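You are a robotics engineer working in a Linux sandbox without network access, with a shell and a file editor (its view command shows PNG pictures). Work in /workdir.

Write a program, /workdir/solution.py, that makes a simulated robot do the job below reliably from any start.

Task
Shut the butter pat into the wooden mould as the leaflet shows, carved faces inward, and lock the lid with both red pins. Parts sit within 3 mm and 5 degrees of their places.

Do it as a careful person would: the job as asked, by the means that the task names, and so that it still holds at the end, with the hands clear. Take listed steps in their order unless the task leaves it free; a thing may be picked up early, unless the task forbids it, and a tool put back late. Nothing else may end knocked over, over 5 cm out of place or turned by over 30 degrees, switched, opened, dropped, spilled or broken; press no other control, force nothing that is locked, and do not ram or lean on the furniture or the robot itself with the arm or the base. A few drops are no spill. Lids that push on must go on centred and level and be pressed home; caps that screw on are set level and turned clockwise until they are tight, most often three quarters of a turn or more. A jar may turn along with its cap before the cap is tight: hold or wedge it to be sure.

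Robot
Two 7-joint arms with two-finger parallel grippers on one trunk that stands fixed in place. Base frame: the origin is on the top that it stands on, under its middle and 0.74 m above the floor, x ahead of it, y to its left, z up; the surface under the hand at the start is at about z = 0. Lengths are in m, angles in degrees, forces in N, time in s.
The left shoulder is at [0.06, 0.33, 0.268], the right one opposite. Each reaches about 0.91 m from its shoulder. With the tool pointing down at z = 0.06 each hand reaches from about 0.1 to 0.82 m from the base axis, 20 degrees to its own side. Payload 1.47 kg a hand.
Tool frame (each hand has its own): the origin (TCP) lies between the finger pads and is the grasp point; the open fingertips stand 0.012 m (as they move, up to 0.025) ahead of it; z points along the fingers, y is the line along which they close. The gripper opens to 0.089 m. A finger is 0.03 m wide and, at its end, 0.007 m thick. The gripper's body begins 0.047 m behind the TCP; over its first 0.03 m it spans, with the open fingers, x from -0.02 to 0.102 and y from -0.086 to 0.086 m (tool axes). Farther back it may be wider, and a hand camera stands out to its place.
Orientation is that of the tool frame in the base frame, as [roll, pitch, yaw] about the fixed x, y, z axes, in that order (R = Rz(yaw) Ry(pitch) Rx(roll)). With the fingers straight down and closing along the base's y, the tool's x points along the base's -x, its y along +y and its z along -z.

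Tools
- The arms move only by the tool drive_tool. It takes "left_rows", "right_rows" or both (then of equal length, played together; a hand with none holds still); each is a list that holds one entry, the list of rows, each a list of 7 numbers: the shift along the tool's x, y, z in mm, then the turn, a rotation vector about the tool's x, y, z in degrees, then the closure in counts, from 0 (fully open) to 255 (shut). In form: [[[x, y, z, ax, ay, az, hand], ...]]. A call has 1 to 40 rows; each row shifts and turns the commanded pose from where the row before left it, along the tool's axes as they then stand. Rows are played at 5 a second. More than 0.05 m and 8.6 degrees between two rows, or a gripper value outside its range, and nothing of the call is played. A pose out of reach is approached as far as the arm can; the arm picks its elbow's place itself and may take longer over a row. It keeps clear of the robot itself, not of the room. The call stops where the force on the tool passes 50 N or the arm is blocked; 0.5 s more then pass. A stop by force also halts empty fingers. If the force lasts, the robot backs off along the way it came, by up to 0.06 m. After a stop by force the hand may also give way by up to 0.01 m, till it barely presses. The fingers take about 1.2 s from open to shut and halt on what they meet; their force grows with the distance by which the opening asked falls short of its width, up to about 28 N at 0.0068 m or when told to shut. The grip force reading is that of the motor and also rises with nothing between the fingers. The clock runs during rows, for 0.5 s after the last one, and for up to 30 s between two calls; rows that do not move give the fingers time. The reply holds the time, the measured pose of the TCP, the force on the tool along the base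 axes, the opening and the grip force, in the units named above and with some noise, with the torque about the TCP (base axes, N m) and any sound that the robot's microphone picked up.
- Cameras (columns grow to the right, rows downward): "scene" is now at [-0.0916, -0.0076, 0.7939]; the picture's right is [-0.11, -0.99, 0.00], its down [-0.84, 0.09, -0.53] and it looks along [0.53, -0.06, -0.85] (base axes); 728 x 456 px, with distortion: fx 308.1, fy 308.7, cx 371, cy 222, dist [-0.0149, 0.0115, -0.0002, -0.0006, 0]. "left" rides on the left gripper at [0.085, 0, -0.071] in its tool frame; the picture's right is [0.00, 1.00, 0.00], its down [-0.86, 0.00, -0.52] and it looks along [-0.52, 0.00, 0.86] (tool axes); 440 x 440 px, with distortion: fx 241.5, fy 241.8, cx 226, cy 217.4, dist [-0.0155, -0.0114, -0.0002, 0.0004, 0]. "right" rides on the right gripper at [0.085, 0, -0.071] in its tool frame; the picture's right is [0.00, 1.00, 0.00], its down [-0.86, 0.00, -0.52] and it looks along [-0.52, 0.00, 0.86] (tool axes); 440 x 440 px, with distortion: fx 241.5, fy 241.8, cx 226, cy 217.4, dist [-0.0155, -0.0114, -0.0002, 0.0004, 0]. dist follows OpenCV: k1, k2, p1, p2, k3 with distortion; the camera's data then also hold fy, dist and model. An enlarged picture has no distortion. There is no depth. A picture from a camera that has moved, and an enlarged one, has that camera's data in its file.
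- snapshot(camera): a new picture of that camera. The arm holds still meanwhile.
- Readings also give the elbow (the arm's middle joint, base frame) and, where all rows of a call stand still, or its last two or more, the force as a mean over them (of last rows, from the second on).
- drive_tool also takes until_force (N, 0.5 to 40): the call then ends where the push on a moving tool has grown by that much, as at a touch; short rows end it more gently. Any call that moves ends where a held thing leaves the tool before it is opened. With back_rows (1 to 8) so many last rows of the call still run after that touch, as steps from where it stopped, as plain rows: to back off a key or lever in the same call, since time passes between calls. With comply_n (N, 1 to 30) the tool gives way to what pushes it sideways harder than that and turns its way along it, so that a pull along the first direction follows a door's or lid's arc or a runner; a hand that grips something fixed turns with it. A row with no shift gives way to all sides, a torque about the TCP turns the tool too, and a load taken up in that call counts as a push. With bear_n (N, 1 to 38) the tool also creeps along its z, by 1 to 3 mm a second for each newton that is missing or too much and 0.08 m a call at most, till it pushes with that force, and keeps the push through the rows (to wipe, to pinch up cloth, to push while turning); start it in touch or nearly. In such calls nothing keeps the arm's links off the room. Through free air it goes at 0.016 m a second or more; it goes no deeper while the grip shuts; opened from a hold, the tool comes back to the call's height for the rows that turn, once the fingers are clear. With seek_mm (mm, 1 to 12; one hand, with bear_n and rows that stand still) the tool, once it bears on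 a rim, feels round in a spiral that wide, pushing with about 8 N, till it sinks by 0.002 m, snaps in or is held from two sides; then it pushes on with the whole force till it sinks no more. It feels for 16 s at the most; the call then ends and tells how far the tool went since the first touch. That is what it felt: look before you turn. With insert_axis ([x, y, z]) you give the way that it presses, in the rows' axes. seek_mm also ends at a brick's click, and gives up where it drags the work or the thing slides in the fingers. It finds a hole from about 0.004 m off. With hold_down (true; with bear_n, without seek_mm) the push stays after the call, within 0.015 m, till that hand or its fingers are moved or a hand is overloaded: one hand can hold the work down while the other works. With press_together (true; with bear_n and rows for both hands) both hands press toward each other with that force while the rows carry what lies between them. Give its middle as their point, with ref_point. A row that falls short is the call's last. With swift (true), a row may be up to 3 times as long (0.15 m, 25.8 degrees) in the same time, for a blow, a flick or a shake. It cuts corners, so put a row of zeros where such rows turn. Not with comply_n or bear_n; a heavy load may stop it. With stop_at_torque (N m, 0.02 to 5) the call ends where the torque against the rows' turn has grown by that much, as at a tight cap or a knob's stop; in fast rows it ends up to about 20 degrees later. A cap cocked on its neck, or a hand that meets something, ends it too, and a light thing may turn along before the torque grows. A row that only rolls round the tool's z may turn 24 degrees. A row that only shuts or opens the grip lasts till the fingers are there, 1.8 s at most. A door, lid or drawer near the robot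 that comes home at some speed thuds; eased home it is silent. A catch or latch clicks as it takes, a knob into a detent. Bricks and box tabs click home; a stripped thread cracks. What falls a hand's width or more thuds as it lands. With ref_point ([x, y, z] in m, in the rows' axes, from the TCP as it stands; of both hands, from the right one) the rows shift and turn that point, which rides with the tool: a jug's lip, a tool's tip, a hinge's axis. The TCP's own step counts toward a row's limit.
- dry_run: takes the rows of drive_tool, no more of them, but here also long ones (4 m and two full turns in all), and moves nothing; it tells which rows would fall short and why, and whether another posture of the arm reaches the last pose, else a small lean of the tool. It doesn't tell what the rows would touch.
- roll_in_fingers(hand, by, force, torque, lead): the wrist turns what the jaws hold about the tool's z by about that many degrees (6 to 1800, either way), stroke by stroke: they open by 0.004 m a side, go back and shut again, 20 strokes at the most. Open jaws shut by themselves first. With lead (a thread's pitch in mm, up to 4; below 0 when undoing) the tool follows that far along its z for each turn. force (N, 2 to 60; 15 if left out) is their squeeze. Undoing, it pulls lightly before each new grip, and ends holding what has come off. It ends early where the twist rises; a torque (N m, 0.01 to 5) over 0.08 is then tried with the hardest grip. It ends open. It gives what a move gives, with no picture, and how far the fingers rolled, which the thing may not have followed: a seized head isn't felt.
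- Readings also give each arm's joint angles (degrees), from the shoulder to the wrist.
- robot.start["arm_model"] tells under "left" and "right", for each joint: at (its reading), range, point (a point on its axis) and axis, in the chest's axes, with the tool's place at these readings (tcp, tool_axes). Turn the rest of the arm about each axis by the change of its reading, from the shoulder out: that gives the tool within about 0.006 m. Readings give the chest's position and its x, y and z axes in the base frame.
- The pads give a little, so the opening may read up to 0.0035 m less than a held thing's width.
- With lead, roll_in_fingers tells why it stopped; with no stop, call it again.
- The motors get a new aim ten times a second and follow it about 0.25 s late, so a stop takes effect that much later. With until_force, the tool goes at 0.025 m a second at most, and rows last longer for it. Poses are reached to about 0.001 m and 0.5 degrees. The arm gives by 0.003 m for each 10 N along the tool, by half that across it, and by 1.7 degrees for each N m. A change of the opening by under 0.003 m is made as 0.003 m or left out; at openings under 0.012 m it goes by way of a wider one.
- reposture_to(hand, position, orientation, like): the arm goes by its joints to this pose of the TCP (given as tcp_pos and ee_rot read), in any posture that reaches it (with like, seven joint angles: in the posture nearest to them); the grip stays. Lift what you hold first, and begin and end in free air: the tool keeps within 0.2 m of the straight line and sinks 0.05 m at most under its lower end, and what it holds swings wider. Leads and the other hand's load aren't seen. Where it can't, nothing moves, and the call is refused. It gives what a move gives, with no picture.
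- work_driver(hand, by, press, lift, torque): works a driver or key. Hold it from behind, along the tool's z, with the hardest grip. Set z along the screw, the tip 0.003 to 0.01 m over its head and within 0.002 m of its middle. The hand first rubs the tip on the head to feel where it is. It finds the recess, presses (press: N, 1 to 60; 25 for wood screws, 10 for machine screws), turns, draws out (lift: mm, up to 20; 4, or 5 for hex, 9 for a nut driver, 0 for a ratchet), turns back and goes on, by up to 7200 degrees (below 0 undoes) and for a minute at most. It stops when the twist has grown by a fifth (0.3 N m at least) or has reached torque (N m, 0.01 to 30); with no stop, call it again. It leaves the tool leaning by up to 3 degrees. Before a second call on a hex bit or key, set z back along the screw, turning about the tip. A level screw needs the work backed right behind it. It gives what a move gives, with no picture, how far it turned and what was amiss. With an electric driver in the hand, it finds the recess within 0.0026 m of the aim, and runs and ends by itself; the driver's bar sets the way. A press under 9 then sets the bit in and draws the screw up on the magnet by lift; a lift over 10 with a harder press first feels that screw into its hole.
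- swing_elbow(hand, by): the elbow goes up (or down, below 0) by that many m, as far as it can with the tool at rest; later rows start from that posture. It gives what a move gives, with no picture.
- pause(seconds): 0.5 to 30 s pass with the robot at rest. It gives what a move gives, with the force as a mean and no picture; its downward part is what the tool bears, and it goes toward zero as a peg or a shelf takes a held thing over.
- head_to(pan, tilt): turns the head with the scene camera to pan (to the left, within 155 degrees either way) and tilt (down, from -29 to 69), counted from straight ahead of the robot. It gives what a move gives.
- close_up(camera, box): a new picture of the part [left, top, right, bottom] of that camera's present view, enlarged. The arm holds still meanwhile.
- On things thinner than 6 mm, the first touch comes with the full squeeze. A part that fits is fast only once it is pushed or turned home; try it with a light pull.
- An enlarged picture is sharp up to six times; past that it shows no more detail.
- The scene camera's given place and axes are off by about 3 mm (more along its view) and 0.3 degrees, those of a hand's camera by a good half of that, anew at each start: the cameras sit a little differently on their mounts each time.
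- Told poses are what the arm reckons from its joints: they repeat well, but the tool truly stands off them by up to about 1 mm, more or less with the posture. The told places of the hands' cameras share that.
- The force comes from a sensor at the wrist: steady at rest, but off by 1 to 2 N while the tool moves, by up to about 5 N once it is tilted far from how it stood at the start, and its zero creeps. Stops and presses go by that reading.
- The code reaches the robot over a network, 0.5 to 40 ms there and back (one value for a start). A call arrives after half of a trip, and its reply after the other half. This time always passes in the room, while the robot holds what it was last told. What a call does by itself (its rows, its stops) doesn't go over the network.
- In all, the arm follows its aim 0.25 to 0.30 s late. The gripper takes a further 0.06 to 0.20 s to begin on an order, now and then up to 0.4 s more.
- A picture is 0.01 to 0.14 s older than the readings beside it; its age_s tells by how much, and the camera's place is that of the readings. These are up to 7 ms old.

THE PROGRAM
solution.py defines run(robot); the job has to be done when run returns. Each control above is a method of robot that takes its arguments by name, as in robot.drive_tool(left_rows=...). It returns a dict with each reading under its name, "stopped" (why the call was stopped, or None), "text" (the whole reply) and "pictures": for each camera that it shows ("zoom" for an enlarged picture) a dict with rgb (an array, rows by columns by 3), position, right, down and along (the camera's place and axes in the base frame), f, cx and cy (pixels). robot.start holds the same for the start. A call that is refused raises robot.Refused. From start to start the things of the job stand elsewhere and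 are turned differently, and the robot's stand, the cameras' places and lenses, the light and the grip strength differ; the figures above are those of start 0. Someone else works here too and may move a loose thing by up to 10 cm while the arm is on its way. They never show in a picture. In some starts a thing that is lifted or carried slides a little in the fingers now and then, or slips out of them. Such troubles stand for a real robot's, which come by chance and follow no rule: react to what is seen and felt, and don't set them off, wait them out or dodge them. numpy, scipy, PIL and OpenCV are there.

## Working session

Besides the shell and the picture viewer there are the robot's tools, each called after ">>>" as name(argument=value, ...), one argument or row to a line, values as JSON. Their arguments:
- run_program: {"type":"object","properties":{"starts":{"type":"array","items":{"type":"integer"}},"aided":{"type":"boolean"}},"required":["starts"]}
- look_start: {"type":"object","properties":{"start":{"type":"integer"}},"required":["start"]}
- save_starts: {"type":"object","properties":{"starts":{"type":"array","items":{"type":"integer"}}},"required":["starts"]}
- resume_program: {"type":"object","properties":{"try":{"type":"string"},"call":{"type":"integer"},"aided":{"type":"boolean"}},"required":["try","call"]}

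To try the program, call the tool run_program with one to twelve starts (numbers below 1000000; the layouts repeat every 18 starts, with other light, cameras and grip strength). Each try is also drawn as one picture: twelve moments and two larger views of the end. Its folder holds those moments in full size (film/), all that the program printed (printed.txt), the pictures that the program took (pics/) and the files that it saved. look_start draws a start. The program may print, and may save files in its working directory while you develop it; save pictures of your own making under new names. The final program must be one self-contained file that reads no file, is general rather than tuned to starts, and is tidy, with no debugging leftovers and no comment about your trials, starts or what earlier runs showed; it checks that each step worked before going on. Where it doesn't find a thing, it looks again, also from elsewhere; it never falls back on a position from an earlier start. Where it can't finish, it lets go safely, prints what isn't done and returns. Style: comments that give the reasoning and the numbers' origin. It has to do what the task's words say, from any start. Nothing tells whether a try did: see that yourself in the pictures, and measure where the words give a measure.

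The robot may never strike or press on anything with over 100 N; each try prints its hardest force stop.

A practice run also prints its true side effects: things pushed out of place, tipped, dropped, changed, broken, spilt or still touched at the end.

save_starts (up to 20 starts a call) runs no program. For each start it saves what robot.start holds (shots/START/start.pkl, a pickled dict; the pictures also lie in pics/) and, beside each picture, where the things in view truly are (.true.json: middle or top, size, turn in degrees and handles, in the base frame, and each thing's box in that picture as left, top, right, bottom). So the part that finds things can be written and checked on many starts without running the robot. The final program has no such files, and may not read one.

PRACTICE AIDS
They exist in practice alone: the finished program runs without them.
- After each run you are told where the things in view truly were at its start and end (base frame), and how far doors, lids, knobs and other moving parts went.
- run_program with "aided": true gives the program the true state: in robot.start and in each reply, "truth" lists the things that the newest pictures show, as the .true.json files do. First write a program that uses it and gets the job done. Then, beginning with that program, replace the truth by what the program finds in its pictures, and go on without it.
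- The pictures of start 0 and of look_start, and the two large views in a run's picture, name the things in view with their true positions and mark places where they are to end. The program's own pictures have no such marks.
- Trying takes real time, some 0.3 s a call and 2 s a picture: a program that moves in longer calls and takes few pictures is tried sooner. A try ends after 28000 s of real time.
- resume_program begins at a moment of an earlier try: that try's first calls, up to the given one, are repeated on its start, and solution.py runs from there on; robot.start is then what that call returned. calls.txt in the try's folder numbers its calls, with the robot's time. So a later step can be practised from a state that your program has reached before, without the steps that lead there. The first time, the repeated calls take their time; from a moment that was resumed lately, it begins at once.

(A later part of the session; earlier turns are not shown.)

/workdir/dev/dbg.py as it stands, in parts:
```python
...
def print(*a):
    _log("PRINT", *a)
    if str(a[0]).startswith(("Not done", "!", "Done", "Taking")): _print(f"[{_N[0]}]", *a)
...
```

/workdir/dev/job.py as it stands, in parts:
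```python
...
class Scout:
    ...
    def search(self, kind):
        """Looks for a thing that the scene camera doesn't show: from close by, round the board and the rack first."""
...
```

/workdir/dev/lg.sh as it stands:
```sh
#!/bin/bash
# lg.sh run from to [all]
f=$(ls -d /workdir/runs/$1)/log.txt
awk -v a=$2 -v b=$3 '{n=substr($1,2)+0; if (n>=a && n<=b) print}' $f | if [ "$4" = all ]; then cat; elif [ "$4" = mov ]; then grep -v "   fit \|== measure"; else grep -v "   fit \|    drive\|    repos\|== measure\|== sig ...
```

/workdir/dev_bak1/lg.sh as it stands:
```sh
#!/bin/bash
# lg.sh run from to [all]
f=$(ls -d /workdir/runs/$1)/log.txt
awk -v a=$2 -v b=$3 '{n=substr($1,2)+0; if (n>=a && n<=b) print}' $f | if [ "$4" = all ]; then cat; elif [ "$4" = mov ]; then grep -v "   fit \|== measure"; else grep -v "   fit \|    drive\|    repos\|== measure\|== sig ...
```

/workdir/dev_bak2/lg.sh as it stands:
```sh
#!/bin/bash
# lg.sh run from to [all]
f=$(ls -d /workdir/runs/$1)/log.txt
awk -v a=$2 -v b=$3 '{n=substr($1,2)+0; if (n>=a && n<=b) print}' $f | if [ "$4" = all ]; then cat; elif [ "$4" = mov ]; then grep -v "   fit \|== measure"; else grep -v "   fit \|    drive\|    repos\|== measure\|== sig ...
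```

View /workdir/runs/023_start98/film.png

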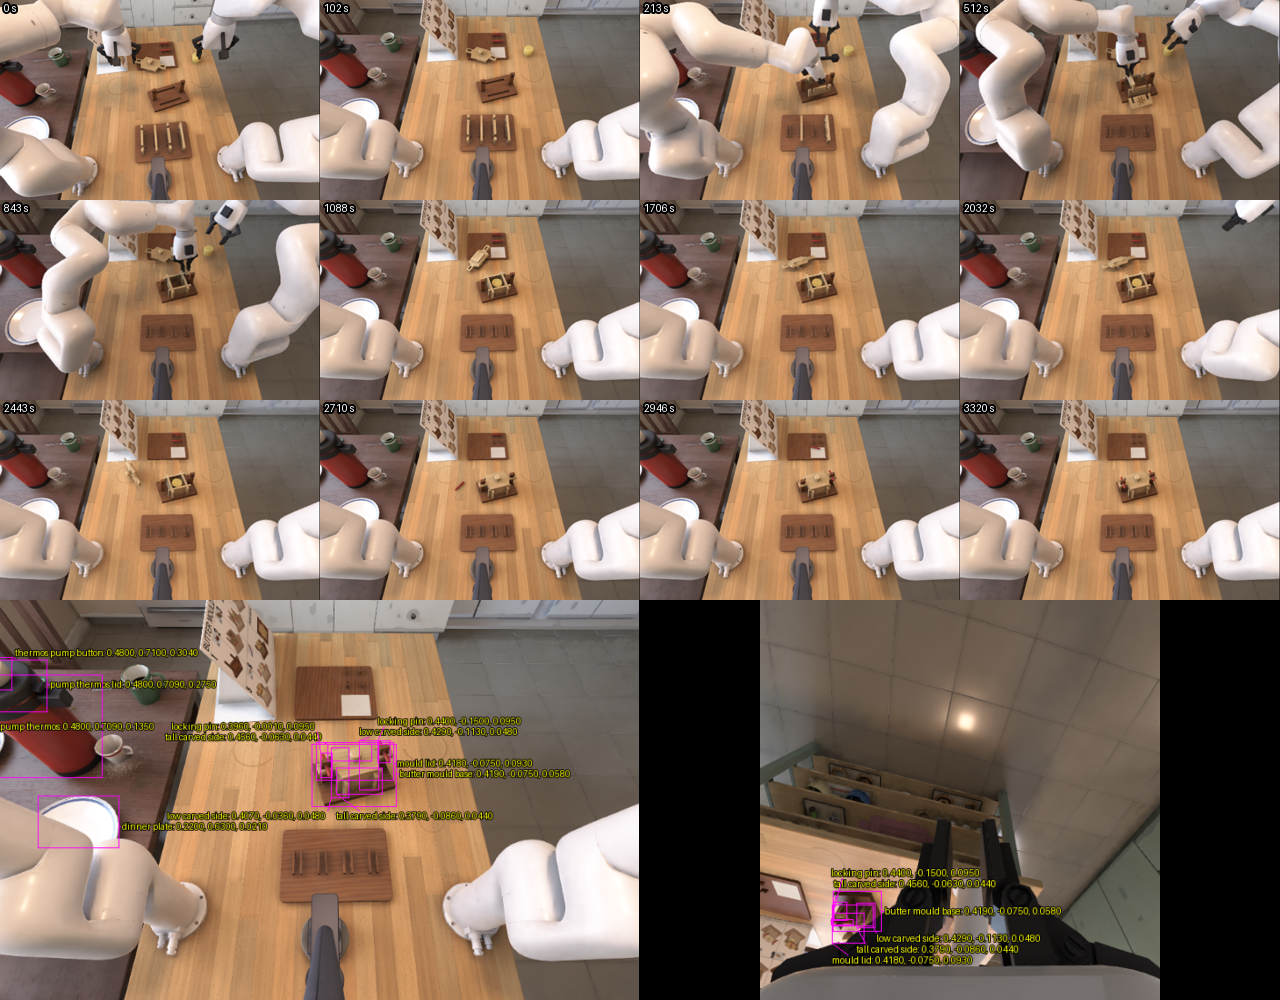

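```bash
cd /workdir; grep -a "real time" runs/023_*/log.txt; dev/lg.sh 023_start101 870 912 all | cut -c1-200 | grep -v "== choose\|== lodged" | head -90
```

```text
runs/023_start100/log.txt:[905 1390s] real time 4167.044717073441 cpu 493.465652518
runs/023_start101/log.txt:[1302 2164s] real time 5925.258587598801 cpu 648.61355629
runs/023_start102/log.txt:[684 1095s] real time 3685.6721942424774 cpu 600.332414781
runs/023_start103/log.txt:[893 1353s] real time 3945.1706607341766 cpu 276.011675635
runs/023_start98/log.txt:[1578 3320s] real time 10342.70380949974 cpu 2650.253519724
runs/023_start99/log.txt:[816 1119s] real time 3396.580431699753 cpu 208.831337887
[870 1462s]      fit base 2 m0.85 q0.76 s0.24 (454.8,-99.1,-2.3 y78.6 t0.4) [ 0.09  0.   -0.19 -0.02 -0.26  0.01]
[871 1462s]      fit base 1 m0.91 q0.90 s0.57 (456.5,-98.3,-1.6 y78.6 t0.1) [ 1.12 -1.55  0.72 -0.06  0.42 -0.06]
[871 1462s] == measure butter   
[871 1462s]      fit butter 2 m0.82 q0.74 s0.58 (453.9,-99.4,17.3 y78.6 t0.5) [-0.3   0.75  1.61 -0.04 -0.17 -0.  ]
[871 1462s]      fit butter 2 m0.54 q0.50 s0.60 (451.5,-103.1,16.4 y78.6 t0.7) [ 1.4  -1.48  0.67  0.76  0.5   0.  ]
[871 1462s]      fit butter 2 m0.59 q0.53 s0.64 (451.5,-103.1,24.4 y78.6 t1.0) [ 1.41 -1.5   0.67  1.05  0.34  0.  ]
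[871 1462s]      fit butter 2 m0.82 q0.74 s0.58 (453.8,-99.5,17.1 y78.6 t0.4) [ 0.5  -4.06  1.41  0.08 -0.07  0.  ]
[871 1462s]      fit butter 2 m0.34 q0.33 s0.60 (449.4,-97.7,25.0 y78.6 t0.5) [ 1.38  0.61  1.24 -0.4   0.21  0.  ]
[871 1462s]      fit butter 2 m0.24 q0.24 s0.54 (450.1,-94.0,17.6 y78.6 t1.3) [ 0.33 -0.29  1.87  1.25 -0.11 -0.  ]
[871 1462s]      fit butter 2 m0.48 q0.46 s0.56 (450.2,-94.0,21.9 y78.6 t0.6) [ 0.3  -0.44 -1.82 -0.37  0.79  0.  ]
[871 1462s]      fit butter 2 m0.81 q0.73 s0.58 (454.5,-102.3,15.2 y78.6 t1.8) [ 1.86  0.64 -0.5  -1.36  1.54 -0.  ]
[871 1462s]      fit butter 2 m0.60 q0.52 s0.66 (454.5,-103.2,25.4 y78.6 t0.6) [ 0.92  0.46  1.69 -0.52  0.14  0.  ]
[871 1462s]      fit butter 2 m0.83 q0.75 s0.58 (453.9,-99.4,17.3 y78.6 t0.5) [-0.33  0.76  1.58 -0.03 -0.14 -0.  ]
[871 1462s]      fit butter 2 m0.62 q0.61 s0.61 (454.0,-99.1,23.6 y78.6 t0.7) [-0.05  0.73 -0.12 -0.11 -0.36  0.  ]
[871 1462s]      fit butter 2 m0.82 q0.74 s0.58 (454.0,-99.2,17.4 y78.6 t0.8) [-5.03 -0.25  1.71 -0.07 -0.42 -0.  ]
[871 1462s]      fit butter 2 m0.82 q0.74 s0.58 (454.0,-99.0,17.9 y78.6 t0.7) [-4.84 -0.23 -5.75 -0.03 -0.31 -0.  ]
[871 1462s]      fit butter 2 m0.28 q0.29 s0.62 (459.6,-104.7,14.9 y78.6 t0.4) [-0.51  0.   -0.83  0.24 -0.03  0.  ]
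[871 1462s]      fit butter 2 m0.28 q0.28 s0.67 (460.6,-105.8,23.0 y78.6 t0.4) [-1.42 -1.22 -0.69 -0.   -0.06 -0.  ]
[871 1462s]      fit butter 2 m0.19 q0.21 s0.58 (459.6,-99.3,15.9 y78.6 t0.5) [-0.08  0.08  0.17 -0.36  0.05 -0.  ]
[871 1462s]      fit butter 2 m0.35 q0.33 s0.63 (460.1,-98.2,24.0 y78.6 t0.7) [ 1.1  -0.18  0.28  0.52  0.89 -0.  ]
[871 1462s]      fit butter 2 m0.29 q0.33 s0.46 (460.0,-90.7,16.1 y78.6 t1.3) [ 3.5   0.38  0.39 -0.9   1.22 -0.  ]
[871 1462s]      fit butter 2 m0.40 q0.41 s0.58 (458.7,-91.9,25.5 y78.6 t0.5) [ 2.07  1.42  1.76 -0.44  0.57  0.  ]
[871 1462s]      fit butter 3 m0.90 q0.85 s0.67 (453.9,-99.9,17.1 y78.6 t0.2) [-0.52 -0.13 -0.16 -0.02  0.3  -0.  ]
[871 1462s]   off seat [-0.85  0.63  1.42 -0.05  0.16 -0.  ] m0.90
[871 1462s] == run lid
[871 1462s] == approach lid
[872 1466s]     drive l 1 (411.3,117.2,209.1 y-158.3 t67.2) F[0.7 0.2 0.4] o54.8 g0.1  
[873 1468s]     repos r 0 (487.9,-100.5,253.2 y49.6 t3.4) F[ 0.4 -1.   0.2] o66.2 g0.1  dq1
[874 1470s]     repos r 0 (566.9,-501.3,446.0 y0.2 t19.8) F[-0.2 -0.1  0.8] o66.2 g0.1  dq5
[875 1473s]     repos r 0 (287.8,-881.3,475.3 y-52.8 t24.7) F[-0.3 -0.2  0.5] o66.2 g0.1  dq6
[876 1474s]     repos r 0 (187.7,-849.8,369.8 y-75.5 t4.0) F[-0.3 -0.1  0.4] o66.2 g0.1  dq8
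[877 1477s]     repos l 0 (765.7,168.1,174.7 y-105.2 t47.4) F[0.6 0.6 0.5] o54.8 g0.1  dq0
[878 1479s]     repos l 0 (678.4,75.8,144.0 y-95.2 t0.4) F[0.8 0.7 0.4] o54.8 g0.1  dq1
[878 1479s] == hover lid
[879 1479s]      fit board 1 m0.90 q0.84 s0.19 (739.7,-24.3,-1.5 y-0.0 t0.1) [ 1.    1.22  0.2   0.01 -0.04 -0.08]
[879 1479s]      fit lid 1 m0.92 q0.89 s1.00 (678.7,80.0,8.6 y174.6 t0.2) [ 1.45 -0.39  1.51  0.28 -0.19 -0.12]
[880 1479s]      fit lid 1 m0.94 q0.91 s1.00 (678.3,79.9,8.6 y174.6 t0.1) [ 0.41  0.04  0.02  0.33 -0.01 -0.01]
[881 1480s]     drive l 4 (678.0,79.8,125.9 y-95.2 t0.2) F[0.5 0.4 0.5] o54.8 g0.1  
[882 1480s]      fit board 1 m0.87 q0.77 s0.12 (739.8,-24.4,-1.5 y0.1 t0.1) [ 0.12 -0.13  0.02  0.   -0.02  0.07]
[882 1480s]      fit lid 1 m0.90 q0.87 s0.98 (678.8,80.1,8.6 y174.6 t0.1) [-0.46 -0.44 -0.01 -0.19 -0.06 -0.07]
[883 1480s]      fit lid 1 m0.93 q0.90 s0.98 (678.5,80.1,8.6 y174.6 t0.0) [0.23 0.02 0.05 0.13 0.02 0.  ]
[884 1482s]     drive l 5 (679.0,80.2,100.4 y-95.1 t0.2) F[0.5 0.4 0.5] o54.8 g0.1  
[885 1482s]      fit board 1 m0.89 q0.76 s0.09 (739.7,-24.4,-1.5 y0.0 t0.1) [-0.07 -0.01 -0.01 -0.   -0.   -0.04]
[885 1482s]      fit lid 1 m0.91 q0.88 s0.94 (678.7,80.1,8.6 y174.7 t0.1) [-0.18  0.06  0.01 -0.02 -0.08  0.09]
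[886 1482s]      fit lid 1 m0.94 q0.91 s0.94 (678.7,80.1,8.8 y174.6 t0.0) [ 0.07  0.03  0.15 -0.    0.04 -0.05]
[886 1482s] == pick lid
[887 1483s]     drive l 2 (678.9,80.1,93.5 y-95.1 t0.2) F[0.7 0.3 0.6] o54.8 g0.1  
[888 1485s]     drive l 6 (679.1,80.1,66.1 y-95.1 t0.2) F[0.6 0.3 0.4] o54.8 g0.0  
[889 1487s]     drive l 1 (679.1,80.1,65.9 y-95.4 t0.2) F[0.8 0.3 0.8] o30.0 g27.8  
[890 1488s]     pause r 0 (187.9,-849.9,369.7 y-75.4 t4.0) F[ 0.  -0.1  0.5] o66.2 g0.1  
[891 1490s]     drive l 6 (679.3,80.5,95.8 y-95.4 t0.2) F[ 0.5  0.5 -0.7] o30.0 g28.0  
[891 1490s] == bring lid
[891 1490s] == carry lid 
[892 1494s]     drive l 18 (454.4,-100.1,194.4 y-11.4 t0.6) F[ 0.9  0.4 -0.6] o29.6 g28.1  
[893 1494s]      fit base 1 m0.94 q0.89 s0.21 (453.8,-97.0,-2.1 y78.4 t0.2) [ 1.9   1.36  0.21  0.09  0.17 -0.24]
[894 1499s]     repos r 0 (334.1,-700.9,572.8 y-100.4 t31.3) F[-0.3  0.   0.2] o66.2 g0.0  dq1
[895 1501s]     repos r 0 (471.0,-253.2,286.0 y-65.2 t30.2) F[-0.2  0.4  1.1] o66.2 g0.0  dq2
[896 1503s]     repos r 0 (533.9,-245.3,293.1 y-61.4 t33.8) F[-0.1  0.6  0.5] o66.2 g0.1  dq0
[896 1503s] == insert lid
[896 1503s] == sight lid
[897 1503s]      fit base 1 m0.90 q0.86 s0.23 (453.8,-97.0,-2.1 y78.5 t0.1) [-0.07  0.01 -0.05 -0.    0.13  0.09]
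[898 1503s]      fit base 1 m0.90 q0.88 s0.58 (454.3,-96.3,-2.0 y78.6 t0.0) [ 0.86 -0.32  0.09 -0.01  0.04  0.09]
[898 1503s] == measure lid   
[898 1503s]      fit lid 2 m0.35 q0.34 s0.90 (454.2,-99.0,137.8 y-101.2 t0.9) [-0.42 -0.64  0.44  0.76 -0.04  0.31]
[898 1503s]      fit lid 2 m0.20 q0.20 s0.84 (443.8,-97.5,143.7 y-100.7 t0.8) [ 0.15  0.92  0.42 -0.72 -0.28  0.77]
[898 1503s]      fit lid 2 m0.27 q0.27 s0.86 (443.6,-97.7,138.1 y-103.0 t0.7) [ 0.48  0.71  0.77 -0.15  0.06 -1.46]
[898 1503s]      fit lid 2 m0.26 q0.26 s0.85 (442.4,-96.1,130.9 y-101.3 t2.8) [-0.81 -0.8  -0.39  1.03  1.99  0.19]
[898 1503s]      fit lid 2 m0.21 q0.22 s0.90 (443.1,-97.4,126.4 y-100.7 t3.2) [ 0.41  0.19  1.12 -3.21 -0.41  0.81]
[898 1503s]      fit lid 2 m0.24 q0.23 s0.88 (449.5,-98.1,142.4 y-100.6 t2.5) [-0.44  0.58 -0.89  2.32 -1.44  0.9 ]
[898 1503s]      fit lid 2 m0.29 q0.30 s0.88 (450.8,-98.5,137.5 y-101.6 t2.3) [-0.19  1.95  0.18  2.15  0.26 -0.08]
[898 1503s]      fit lid 2 m0.23 q0.22 s0.89 (450.1,-98.1,132.8 y-100.9 t1.0) [-0.4   1.16  1.5  -0.34  0.36  0.57]
[898 1503s]      fit lid 2 m0.25 q0.25 s0.91 (450.2,-98.8,126.5 y-102.6 t1.6) [ 0.3   1.38  1.19  1.51 -0.12 -1.07]
[898 1503s]      fit lid 2 m0.25 q0.26 s0.89 (453.2,-98.7,140.3 y-101.2 t2.0) [-0.56 -1.67 -3.06 -1.71  0.44  0.28]
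[898 1503s]      fit lid 2 m0.37 q0.37 s0.90 (454.8,-99.1,137.6 y-101.3 t2.1) [-0.48  0.03  0.29  1.98  0.06  0.18]
[898 1503s]      fit lid 2 m0.23 q0.23 s0.90 (453.5,-98.9,132.1 y-100.6 t3.1) [-0.26 -1.3   0.76 -2.99  0.18  0.86]
[898 1503s]      fit lid 2 m0.25 q0.25 s0.91 (453.6,-99.4,125.9 y-100.4 t0.6) [ 0.2  -1.11  0.58  0.51 -0.22  1.07]
[898 1503s]      fit lid 2 m0.25 q0.25 s0.89 (460.2,-100.6,142.5 y-103.6 t1.8) [-0.09 -0.44 -0.8   0.34  1.19 -2.15]
[898 1503s]      fit lid 2 m0.30 q0.30 s0.91 (459.7,-99.9,137.4 y-100.3 t1.1) [-0.65 -1.08  0.03 -0.95 -0.12  1.22]
[898 1503s]      fit lid 2 m0.25 q0.26 s0.91 (460.9,-99.5,131.6 y-103.5 t2.7) [-1.2   0.09  0.24  0.83  2.02 -1.97]
[898 1503s]      fit lid 2 m0.24 q0.26 s0.93 (459.5,-100.1,126.0 y-100.1 t0.8) [-0.29 -1.18  0.71 -0.75 -0.7   1.39]
[898 1503s]      fit lid 2 m0.27 q0.26 s0.90 (466.9,-102.5,143.7 y-102.6 t2.2) [ 0.46  0.54  0.42  0.86  1.43 -1.14]
[898 1503s]      fit lid 2 m0.25 q0.25 s0.92 (468.7,-101.4,137.9 y-100.3 t2.6) [-0.98  2.07  0.53  2.5  -0.03  1.18]
[898 1503s]      fit lid 2 m0.21 q0.21 s0.92 (467.0,-102.0,131.2 y-102.8 t2.4) [ 0.1   0.52 -0.14  1.94  0.79 -1.32]
[898 1503s]      fit lid 2 m0.24 q0.24 s0.94 (467.1,-102.0,126.0 y-100.5 t0.9) [ 0.1   0.67  0.65 -0.75 -0.12  0.98]
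[898 1503s]      fit lid 2 m0.36 q0.36 s0.90 (455.1,-99.1,137.7 y-101.3 t2.5) [-0.06  0.28  0.02  0.39  0.1   0.02]
[898 1503s] TROUBLE in measure the lid isn't where it should be
[898 1503s] TROUBLE in sight the lid isn't where it should be
[898 1503s] TROUBLE in insert the lid isn't where it should be
[898 1503s] TROUBLE in run the lid isn't where it should be
[898 1503s] PRINT Taking stock again, as the lid isn't where it should be.
```

```bash
cd /workdir; dev/lg.sh 023_start98 170 240 | cut -c1-200 | head -90
```

```text
[172 233s] == bring low side
[172 233s] == carry low side 
[174 237s] DROPPED low side 4 14
[174 237s] TROUBLE in carry dropped the low side
[174 237s] TROUBLE in bring dropped the low side
[174 237s] TROUBLE in run dropped the low side
[174 237s] PRINT Taking stock again, as dropped the low side.
[174 237s] == recover low side
[174 237s] == clear_hand low side
[175 238s] == withdraw low side
[175 238s] == retrieve  low side
[175 238s] == look_twice   0.15
[184 256s]       found (360.1,-85.9,25.5 y-71.8 t68.0) True
[184 256s] == survey 
[193 267s]       leaflet (834.9,268.6,-0.2 y5.4 t0.1)  
[193 267s]       base (417.4,-73.6,-2.6 y106.0 t0.1)  
[193 267s]       board (751.0,-30.5,-0.5 y1.1 t0.2)  
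[193 267s]       rack (169.5,-24.4,-2.5 y1.0 t0.4)  
[193 267s]       tall side (379.0,-84.6,7.1 y-73.6 t0.1)  fitted
[193 267s]       tall side (456.0,-62.0,7.6 y105.9 t0.3)  fitted
[193 267s]       low side (360.1,-85.9,25.5 y-71.8 t68.0)  
[193 267s]       low side (171.1,-114.8,7.3 y-179.1 t0.9)  
[193 267s]       lid (656.3,9.6,7.9 y68.0 t0.1)  
[193 267s]       butter (686.4,-285.6,-1.1 y0.0 t4.2)  
[193 267s]       pin (837.4,-93.8,26.2 y91.1 t0.2)  
[193 267s]       pin (772.4,-95.1,26.4 y91.1 t0.2)  
[193 267s] == review 
[193 267s] == look_twice   0.13
[201 286s]       review False [  0.47 -40.38   9.82   0.15  -0.08  -0.08]
[201 286s] == run tall side
[201 286s] == lodged tall side
[201 286s] == read_faces  tall side
[207 322s] TROUBLE in read_faces the carved face of a tall side can't be told
[207 322s] TROUBLE in lodged the carved face of a tall side can't be told
[207 322s] TROUBLE in run the carved face of a tall side can't be told
[207 322s] PRINT Taking stock again, as the carved face of a tall side can't be told.
[207 322s] == recover tall side
[207 322s] == clear_hand tall side
[207 322s] == survey 
[215 329s]       leaflet (834.9,268.6,-0.2 y5.4 t0.1)  
[215 329s]       base (417.7,-73.1,-2.7 y106.3 t0.1)  
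[215 329s]       board (751.0,-30.5,-0.5 y1.1 t0.2)  
[215 329s]       rack (171.7,-21.5,-0.0 y1.1 t0.0)  
[215 329s]       tall side (393.5,-88.6,0.1 y-75.9 t6.2)  
[215 329s]       tall side (456.3,-61.3,7.2 y106.2 t0.1)  fitted
[215 329s]       low side (360.1,-85.9,25.5 y-71.8 t68.0)  
[215 329s]       low side (173.6,-111.9,9.3 y-179.0 t0.6)  
[215 329s]       lid (656.3,9.6,7.9 y68.0 t0.1)  
[215 329s]       butter (686.4,-285.6,-1.1 y0.0 t4.2)  
[215 329s]       pin (837.4,-93.8,26.2 y91.1 t0.2)  
[215 329s]       pin (772.4,-95.1,26.4 y91.1 t0.2)  
[215 329s] == review 
[215 329s] == look_twice   0.13
[223 348s]       review True [  0.43 -40.45   9.79   0.06  -0.07  -0.08]
[223 348s] == run tall side
[223 348s] == lodged tall side
[223 348s] == approach tall side
[223 348s] == choose tall side
[226 355s] == hover tall side
[227 355s] == withdraw tall side
[228 357s] == survey 
[236 363s]       leaflet (834.9,268.6,-0.2 y5.4 t0.1)  
[236 363s]       base (417.8,-73.5,-0.7 y105.8 t0.1)  
[236 363s]       board (751.0,-30.5,-0.5 y1.1 t0.2)  
[236 363s]       rack (171.7,-21.5,-0.0 y1.1 t0.0)  
[236 363s]       tall side None  
[236 363s]       tall side (456.6,-62.0,9.2 y105.7 t0.0)  fitted
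[236 363s]       low side (359.7,-83.9,27.8 y-72.2 t67.9)  
[236 363s]       low side (173.6,-111.9,9.3 y-179.0 t0.6)  
[236 363s]       lid (656.3,9.6,7.9 y68.0 t0.1)  
[236 363s]       butter (686.4,-285.6,-1.1 y0.0 t4.2)  
[236 363s]       pin (837.4,-93.8,26.2 y91.1 t0.2)  
[236 363s]       pin (772.4,-95.1,26.4 y91.1 t0.2)  
[236 363s] == choose tall side
[236 363s] == survey 
```

```bash
cd /workdir; ls runs/023_start101/pics | grep -a "^89[0-9]\|^0*89[0-9]"; dev/lg.sh 023_start101 898 950 mov | cut -c1-170 | head -50; python3 - <<'E'
from PIL import Image
import glob
fs=sorted(glob.glob('/workdir/runs/023_start101/pics/89[78]*.png'))
print(fs)
ims=[Image.open(f).convert('RGB') for f in fs]
W=sum(i.width for i in ims);o=Image.new('RGB',(W,max(i.height for i in ims)));x=0
for i in ims:o.paste(i,(x,0));x+=i.width
o.save('/workdir/pics/a.png')
E
```

```text
892_right.json
892_right.png
896_zoom.json
896_zoom.png
897_zoom.json
897_zoom.png
[898 1503s] TROUBLE in measure the lid isn't where it should be
[898 1503s] TROUBLE in sight the lid isn't where it should be
[898 1503s] TROUBLE in insert the lid isn't where it should be
[898 1503s] TROUBLE in run the lid isn't where it should be
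[898 1503s] PRINT Taking stock again, as the lid isn't where it should be.
[898 1503s] == recover lid
[898 1503s] == clear_hand lid
[898 1503s] == withdraw lid
[899 1507s]     drive l 1 (454.5,-100.2,197.2 y-11.5 t0.5) F[ 0.6  0.5 -0.7] o29.6 g27.5  
[899 1507s] == lay_down lid
[899 1507s] == carry lid 
[900 1509s]     repos r 0 (514.7,-224.3,365.6 y-68.2 t25.2) F[-0.1  0.3  0.4] o66.2 g0.1  dq3
[901 1511s]     repos r 0 (450.2,-578.9,473.4 y-69.1 t13.6) F[-0.3 -0.6  0.3] o66.2 g0.0  dq5
[902 1514s]     repos r 0 (188.0,-850.0,369.4 y-75.4 t4.1) F[ 0.1  0.3 -0.1] o66.2 g0.2  dq8
[903 1517s]     drive l 11 (460.4,120.0,196.8 y0.0 t0.1) F[ 0.6  0.5 -0.6] o29.6 g27.8  
[904 1522s]     drive l 25 (460.4,120.6,71.3 y0.0 t0.1) F[ 0.7  0.3 -0.8] o29.6 g27.7  
[905 1524s]     drive l 5 (460.0,120.0,55.1 y-0.1 t0.1) F[0.1 0.4 0.9] o29.6 g27.5 stopped in row 5 (left hand): the force on the tool changed by as much as was asked; th
[906 1525s]     pause r 0 (188.1,-850.2,370.4 y-75.4 t4.2) F[-0.2  0.1  0.3] o66.2 g0.2  
[907 1526s]     drive l 1 (460.3,120.2,55.1 y-0.1 t0.1) F[0.6 0.6 0.5] o55.5 g0.1  
[908 1528s]     drive l 7 (460.7,120.5,90.4 y0.0 t0.1) F[0.9 0.6 0.1] o55.5 g0.1  
[908 1528s] == withdraw lid
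[909 1530s]     drive l 6 (460.1,119.7,120.5 y-0.1 t0.1) F[0.6 0.6 0.5] o55.5 g0.0  
[910 1532s]     drive l 9 (460.3,120.4,165.1 y-0.1 t0.1) F[0.7 0.3 0.2] o55.5 g0.1  
[910 1532s] == retrieve  lid
[910 1532s] == look_twice   0.15
[911 1535s]     repos l 0 (536.6,-38.1,335.0 y50.5 t31.5) F[0.5 1.  0.3] o55.5 g0.0  dq4
[912 1537s]     repos l 0 (374.0,-29.6,180.9 y60.1 t56.3) F[0.9 0.6 0.6] o55.5 g0.2  dq2
[914 1540s]     repos l 0 (526.4,418.5,444.9 y72.1 t26.0) F[0.8 0.4 0.6] o55.5 g0.1  dq1
[915 1543s]     repos l 0 (188.3,850.1,369.6 y75.3 t4.2) F[0.9 0.4 0.7] o55.5 g0.1  dq8
[916 1546s]     repos r 0 (555.3,-468.3,443.8 y33.5 t19.0) F[-0.3  0.6  0.7] o66.2 g0.1  dq1
[917 1548s]     repos r 0 (544.5,-31.2,181.8 y119.1 t56.0) F[-0.4  1.2  0.1] o66.2 g0.1  dq2
[918 1548s]       found (459.8,120.6,0.5 y-83.6 t0.4) True
[918 1548s] == survey 
[919 1581s]     repos r 0 (555.7,-470.5,446.0 y33.6 t19.6) F[-0.3  0.3  0.7] o66.2 g0.0  dq4
[920 1583s]     repos r 0 (187.0,-850.9,369.7 y-75.3 t4.2) F[-0.2  0.4  0.6] o66.2 g0.0  dq8
[926 1584s]       leaflet (845.2,293.7,-0.5 y-1.0 t0.4)  
[926 1584s]       base (456.3,-97.8,-2.2 y79.3 t0.1)  
[926 1584s]       board (739.7,-24.4,-1.5 y0.0 t0.1)  
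[926 1584s]       rack (206.2,-19.5,-0.8 y-3.5 t0.1)  
[926 1584s]       tall side (417.1,-90.7,7.7 y-100.7 t0.2)  fitted
[926 1584s]       tall side (496.1,-104.9,7.7 y79.3 t0.3)  fitted
[926 1584s]       low side (449.2,-137.0,15.1 y-10.5 t0.5)  fitted
[926 1584s]       low side (463.8,-58.4,15.7 y169.2 t0.4)  fitted
[926 1584s]       lid (459.8,120.6,0.5 y-83.6 t0.4)  
[926 1584s]       butter (455.5,-98.6,17.2 y79.3 t0.2)  fitted
[926 1584s]       pin (824.7,-89.4,25.7 y90.0 t0.1)  
[926 1584s]       pin (759.7,-89.4,25.6 y90.0 t0.1)  
[926 1584s] == review 
[926 1584s] == look_twice   0.13
[927 1589s]     repos r 0 (529.0,-405.1,471.0 y-70.1 t25.3) F[-0.5  0.1  0.9] o66.2 g0.0  dq1
['/workdir/runs/023_start101/pics/897_zoom.png']
```

View /workdir/pics/a.png

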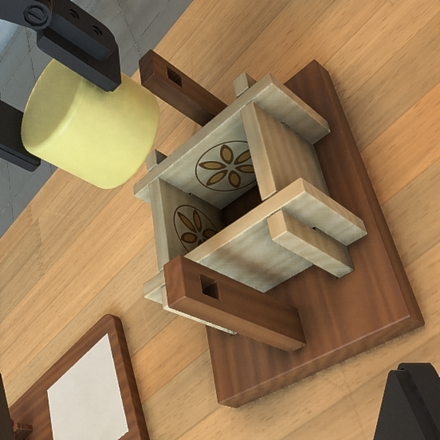

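```bash
cd /workdir; cat dev/q2.py | head -50; python3 dev/q2.py 023_start101:898:lid
```

```text
import sys; sys.path.insert(0,'/workdir/dev')
from ev import *
# best event of a kind at a call
name,n,kind=sys.argv[1].split(':');R=Run(name);n=int(n)
es=[e for e in R.ev if e['n']==n and e['state']['things'][e['i']]['kind'].startswith(kind)]
k=int(np.argmax([e['match']*(.3+e['seen']) for e in es]))
e,tb,th,views=R.event(n,kind,k);print(e['match'],e['seen'],P(e['T']))
mont([draw(v,[Body(th.shape,e['T'])],tb.known(th),1.8) for v in views],'/workdir/pics/a.png',2,1)
0.36757035815118444 0.897914379802415 (454.8,-99.1,137.6 y-101.3 t2.1)
```

View /workdir/pics/a.png

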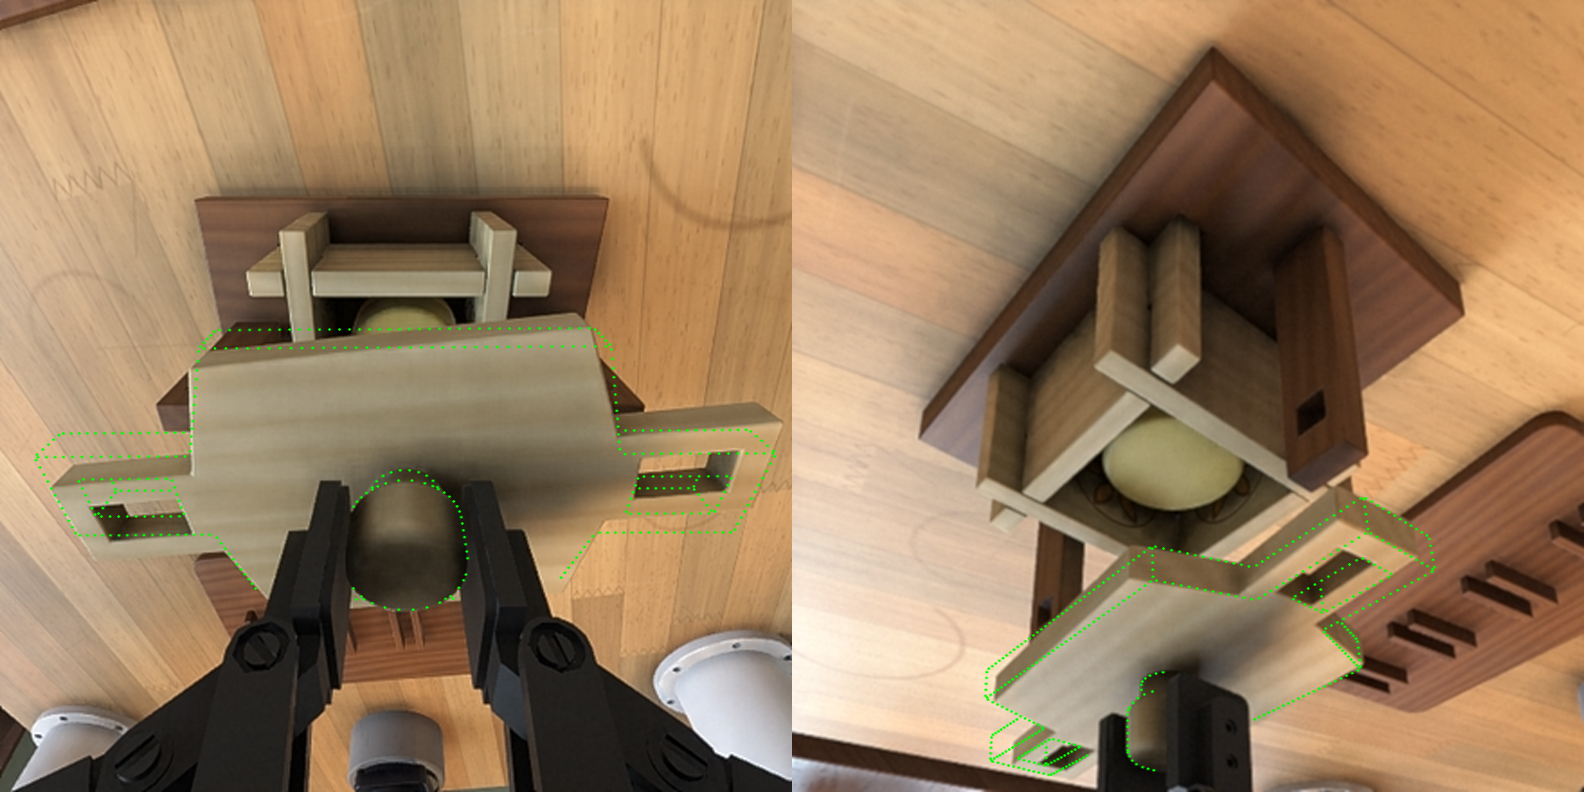

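```bash
cd /workdir; python3 - <<'E'
import glob,re,numpy as np
for f in sorted(glob.glob('runs/0[12]*/log.txt')):
    kind=None
    for l in open(f,errors='ignore'):
        m=re.search(r'== sight (.*?) *(True|False)?$',l)
        if m: kind=m.group(1)
        m=re.search(r'\[(\d+) .*slid \[(.*?)\]',l)
        if m:
            v=np.array(m.group(2).split(),float)
            if np.linalg.norm(v[:3])>3.5 or np.linalg.norm(v[3:])>3: print(f[5:-8],m.group(1),kind,v)
        if "isn't where it should be" in l and 'PRINT' in l or 'slid too far' in l and 'PRINT' in l: print(f[5:-8],l.strip())
E
```

```text
010_start0 99 tall side [ 0.31 -0.51 -4.05 -0.33  0.17  0.1 ]
010_start0 215 low side [ -6.66   0.93 -10.83  -0.49  -0.15   0.09]
010_start2 205 low side [-2.44  0.3  -3.34 -0.11  1.67 -0.61]
010_start2 290 lid [ 0.41 -0.34  0.29  2.13 -0.42  3.58]
010_start3 81 tall side [-1.79  0.01 -3.32 -0.03 -0.75 -0.38]
010_start3 [287 385s] PRINT ! Go 1 at a butter failed: the butter isn't where it should be
012_start54 52 tall side [-0.67 -1.28 -5.55 -0.07  0.26 -0.45]
012_start54 151 low side [-1.55 -1.48 -3.77  0.11  1.98 -0.11]
012_start54 209 low side [-1.92  0.41 -3.67  0.    1.53  0.11]
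012_start54 237 low side [-0.64 -0.29 -4.65  0.09  1.52 -0.01]
012_start57 [409 465s] PRINT ! Go 1 at a pin failed: the pin has slid too far in the fingers
012_start57 [475 557s] PRINT ! Go 2 at a pin failed: the pin isn't where it should be
019_start67 130 low side [ 0.87  0.23 -6.15 -0.09 -1.81  0.03]
019_start67 189 low side [-1.7  -0.2  -7.07  0.27  2.63  0.49]
019_start67 217 low side [-0.57 -0.48 -4.82 -0.51  0.49 -0.16]
019_start67 431 butter [ 1.21 -0.12 -6.43 -0.12 -0.34  0.  ]
019_start74 39 tall side [ 0.31  1.98 -4.91  0.17 -0.73 -0.18]
019_start74 308 butter [ 1.44  1.48 -7.18  0.1   0.77 -0.  ]
020_start77 220 tall side [ 0.44  1.01 -6.33 -0.15  0.34 -0.04]
020_start77 1419 tall side [ 0.34  0.54 -4.85  0.02 -0.12  0.52]
021_start80 92 tall side [ 0.09 -1.3  -6.57 -0.14  0.85 -0.15]
021_start80 193 low side [-3.02  0.34 -6.    0.27  4.02 -0.16]
021_start83 98 tall side [ 0.09 -0.01 -3.89 -0.05  0.15 -0.05]
021_start83 201 low side [-1.55  0.11 -6.2   0.07  4.01 -0.17]
021_start84 [415 566s] PRINT Taking stock again, as the lid isn't where it should be.
021_start84 [612 847s] PRINT Taking stock again, as the pin has slid too far in the fingers.
021_start90 100 tall side [-1.6   0.78 -5.48 -0.19  1.22  0.05]
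021_start90 213 low side [-2.07 -0.89 -3.45  0.04  0.39 -0.14]
021_start90 [457 536s] PRINT Taking stock again, as the pin has slid too far in the fingers.
021_start91 98 tall side [ 0.67 -0.44 -9.19 -0.66 -0.06 -0.17]
022_start92 216 low side [ -3.99   0.52 -13.17  -0.3    5.23   0.1 ]
022_start97 391 low side [ 4.64  1.15 -5.02  0.36 -2.92 -0.02]
022_start97 661 pin [-2.87 -1.67 -1.13 -0.   -3.28 -0.09]
023_start100 863 pin [-2.49 -1.56 -1.91  0.    0.76 -0.03]
023_start101 320 low side [ 0.7  -0.36  4.38 -0.22  1.7   0.11]
023_start101 [327 448s] PRINT Taking stock again, as the low side has slid too far in the fingers.
023_start101 [898 1503s] PRINT Taking stock again, as the lid isn't where it should be.
023_start103 83 tall side [ 0.09  0.54 -6.49 -0.06  0.1  -0.04]
023_start103 416 low side [-5.82  0.45  2.9   0.16  0.78 -0.18]
023_start98 90 tall side [ 0.3   0.62 -7.42  0.08 -0.52  0.05]
023_start98 131 tall side [-1.25  0.45 -8.07  0.28  0.01  0.03]
023_start98 137 tall side [-0.52 -0.1  -5.99 -0.19  0.68 -0.2 ]
023_start98 622 butter [ 0.25  0.74 -3.95  0.72 -0.96  0.  ]
023_start98 648 butter [-1.67 -0.12 -0.5  -2.03  2.56 -0.03]
023_start98 1534 pin [ 0.3   1.63 -3.41  0.   -1.87 -0.44]
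```

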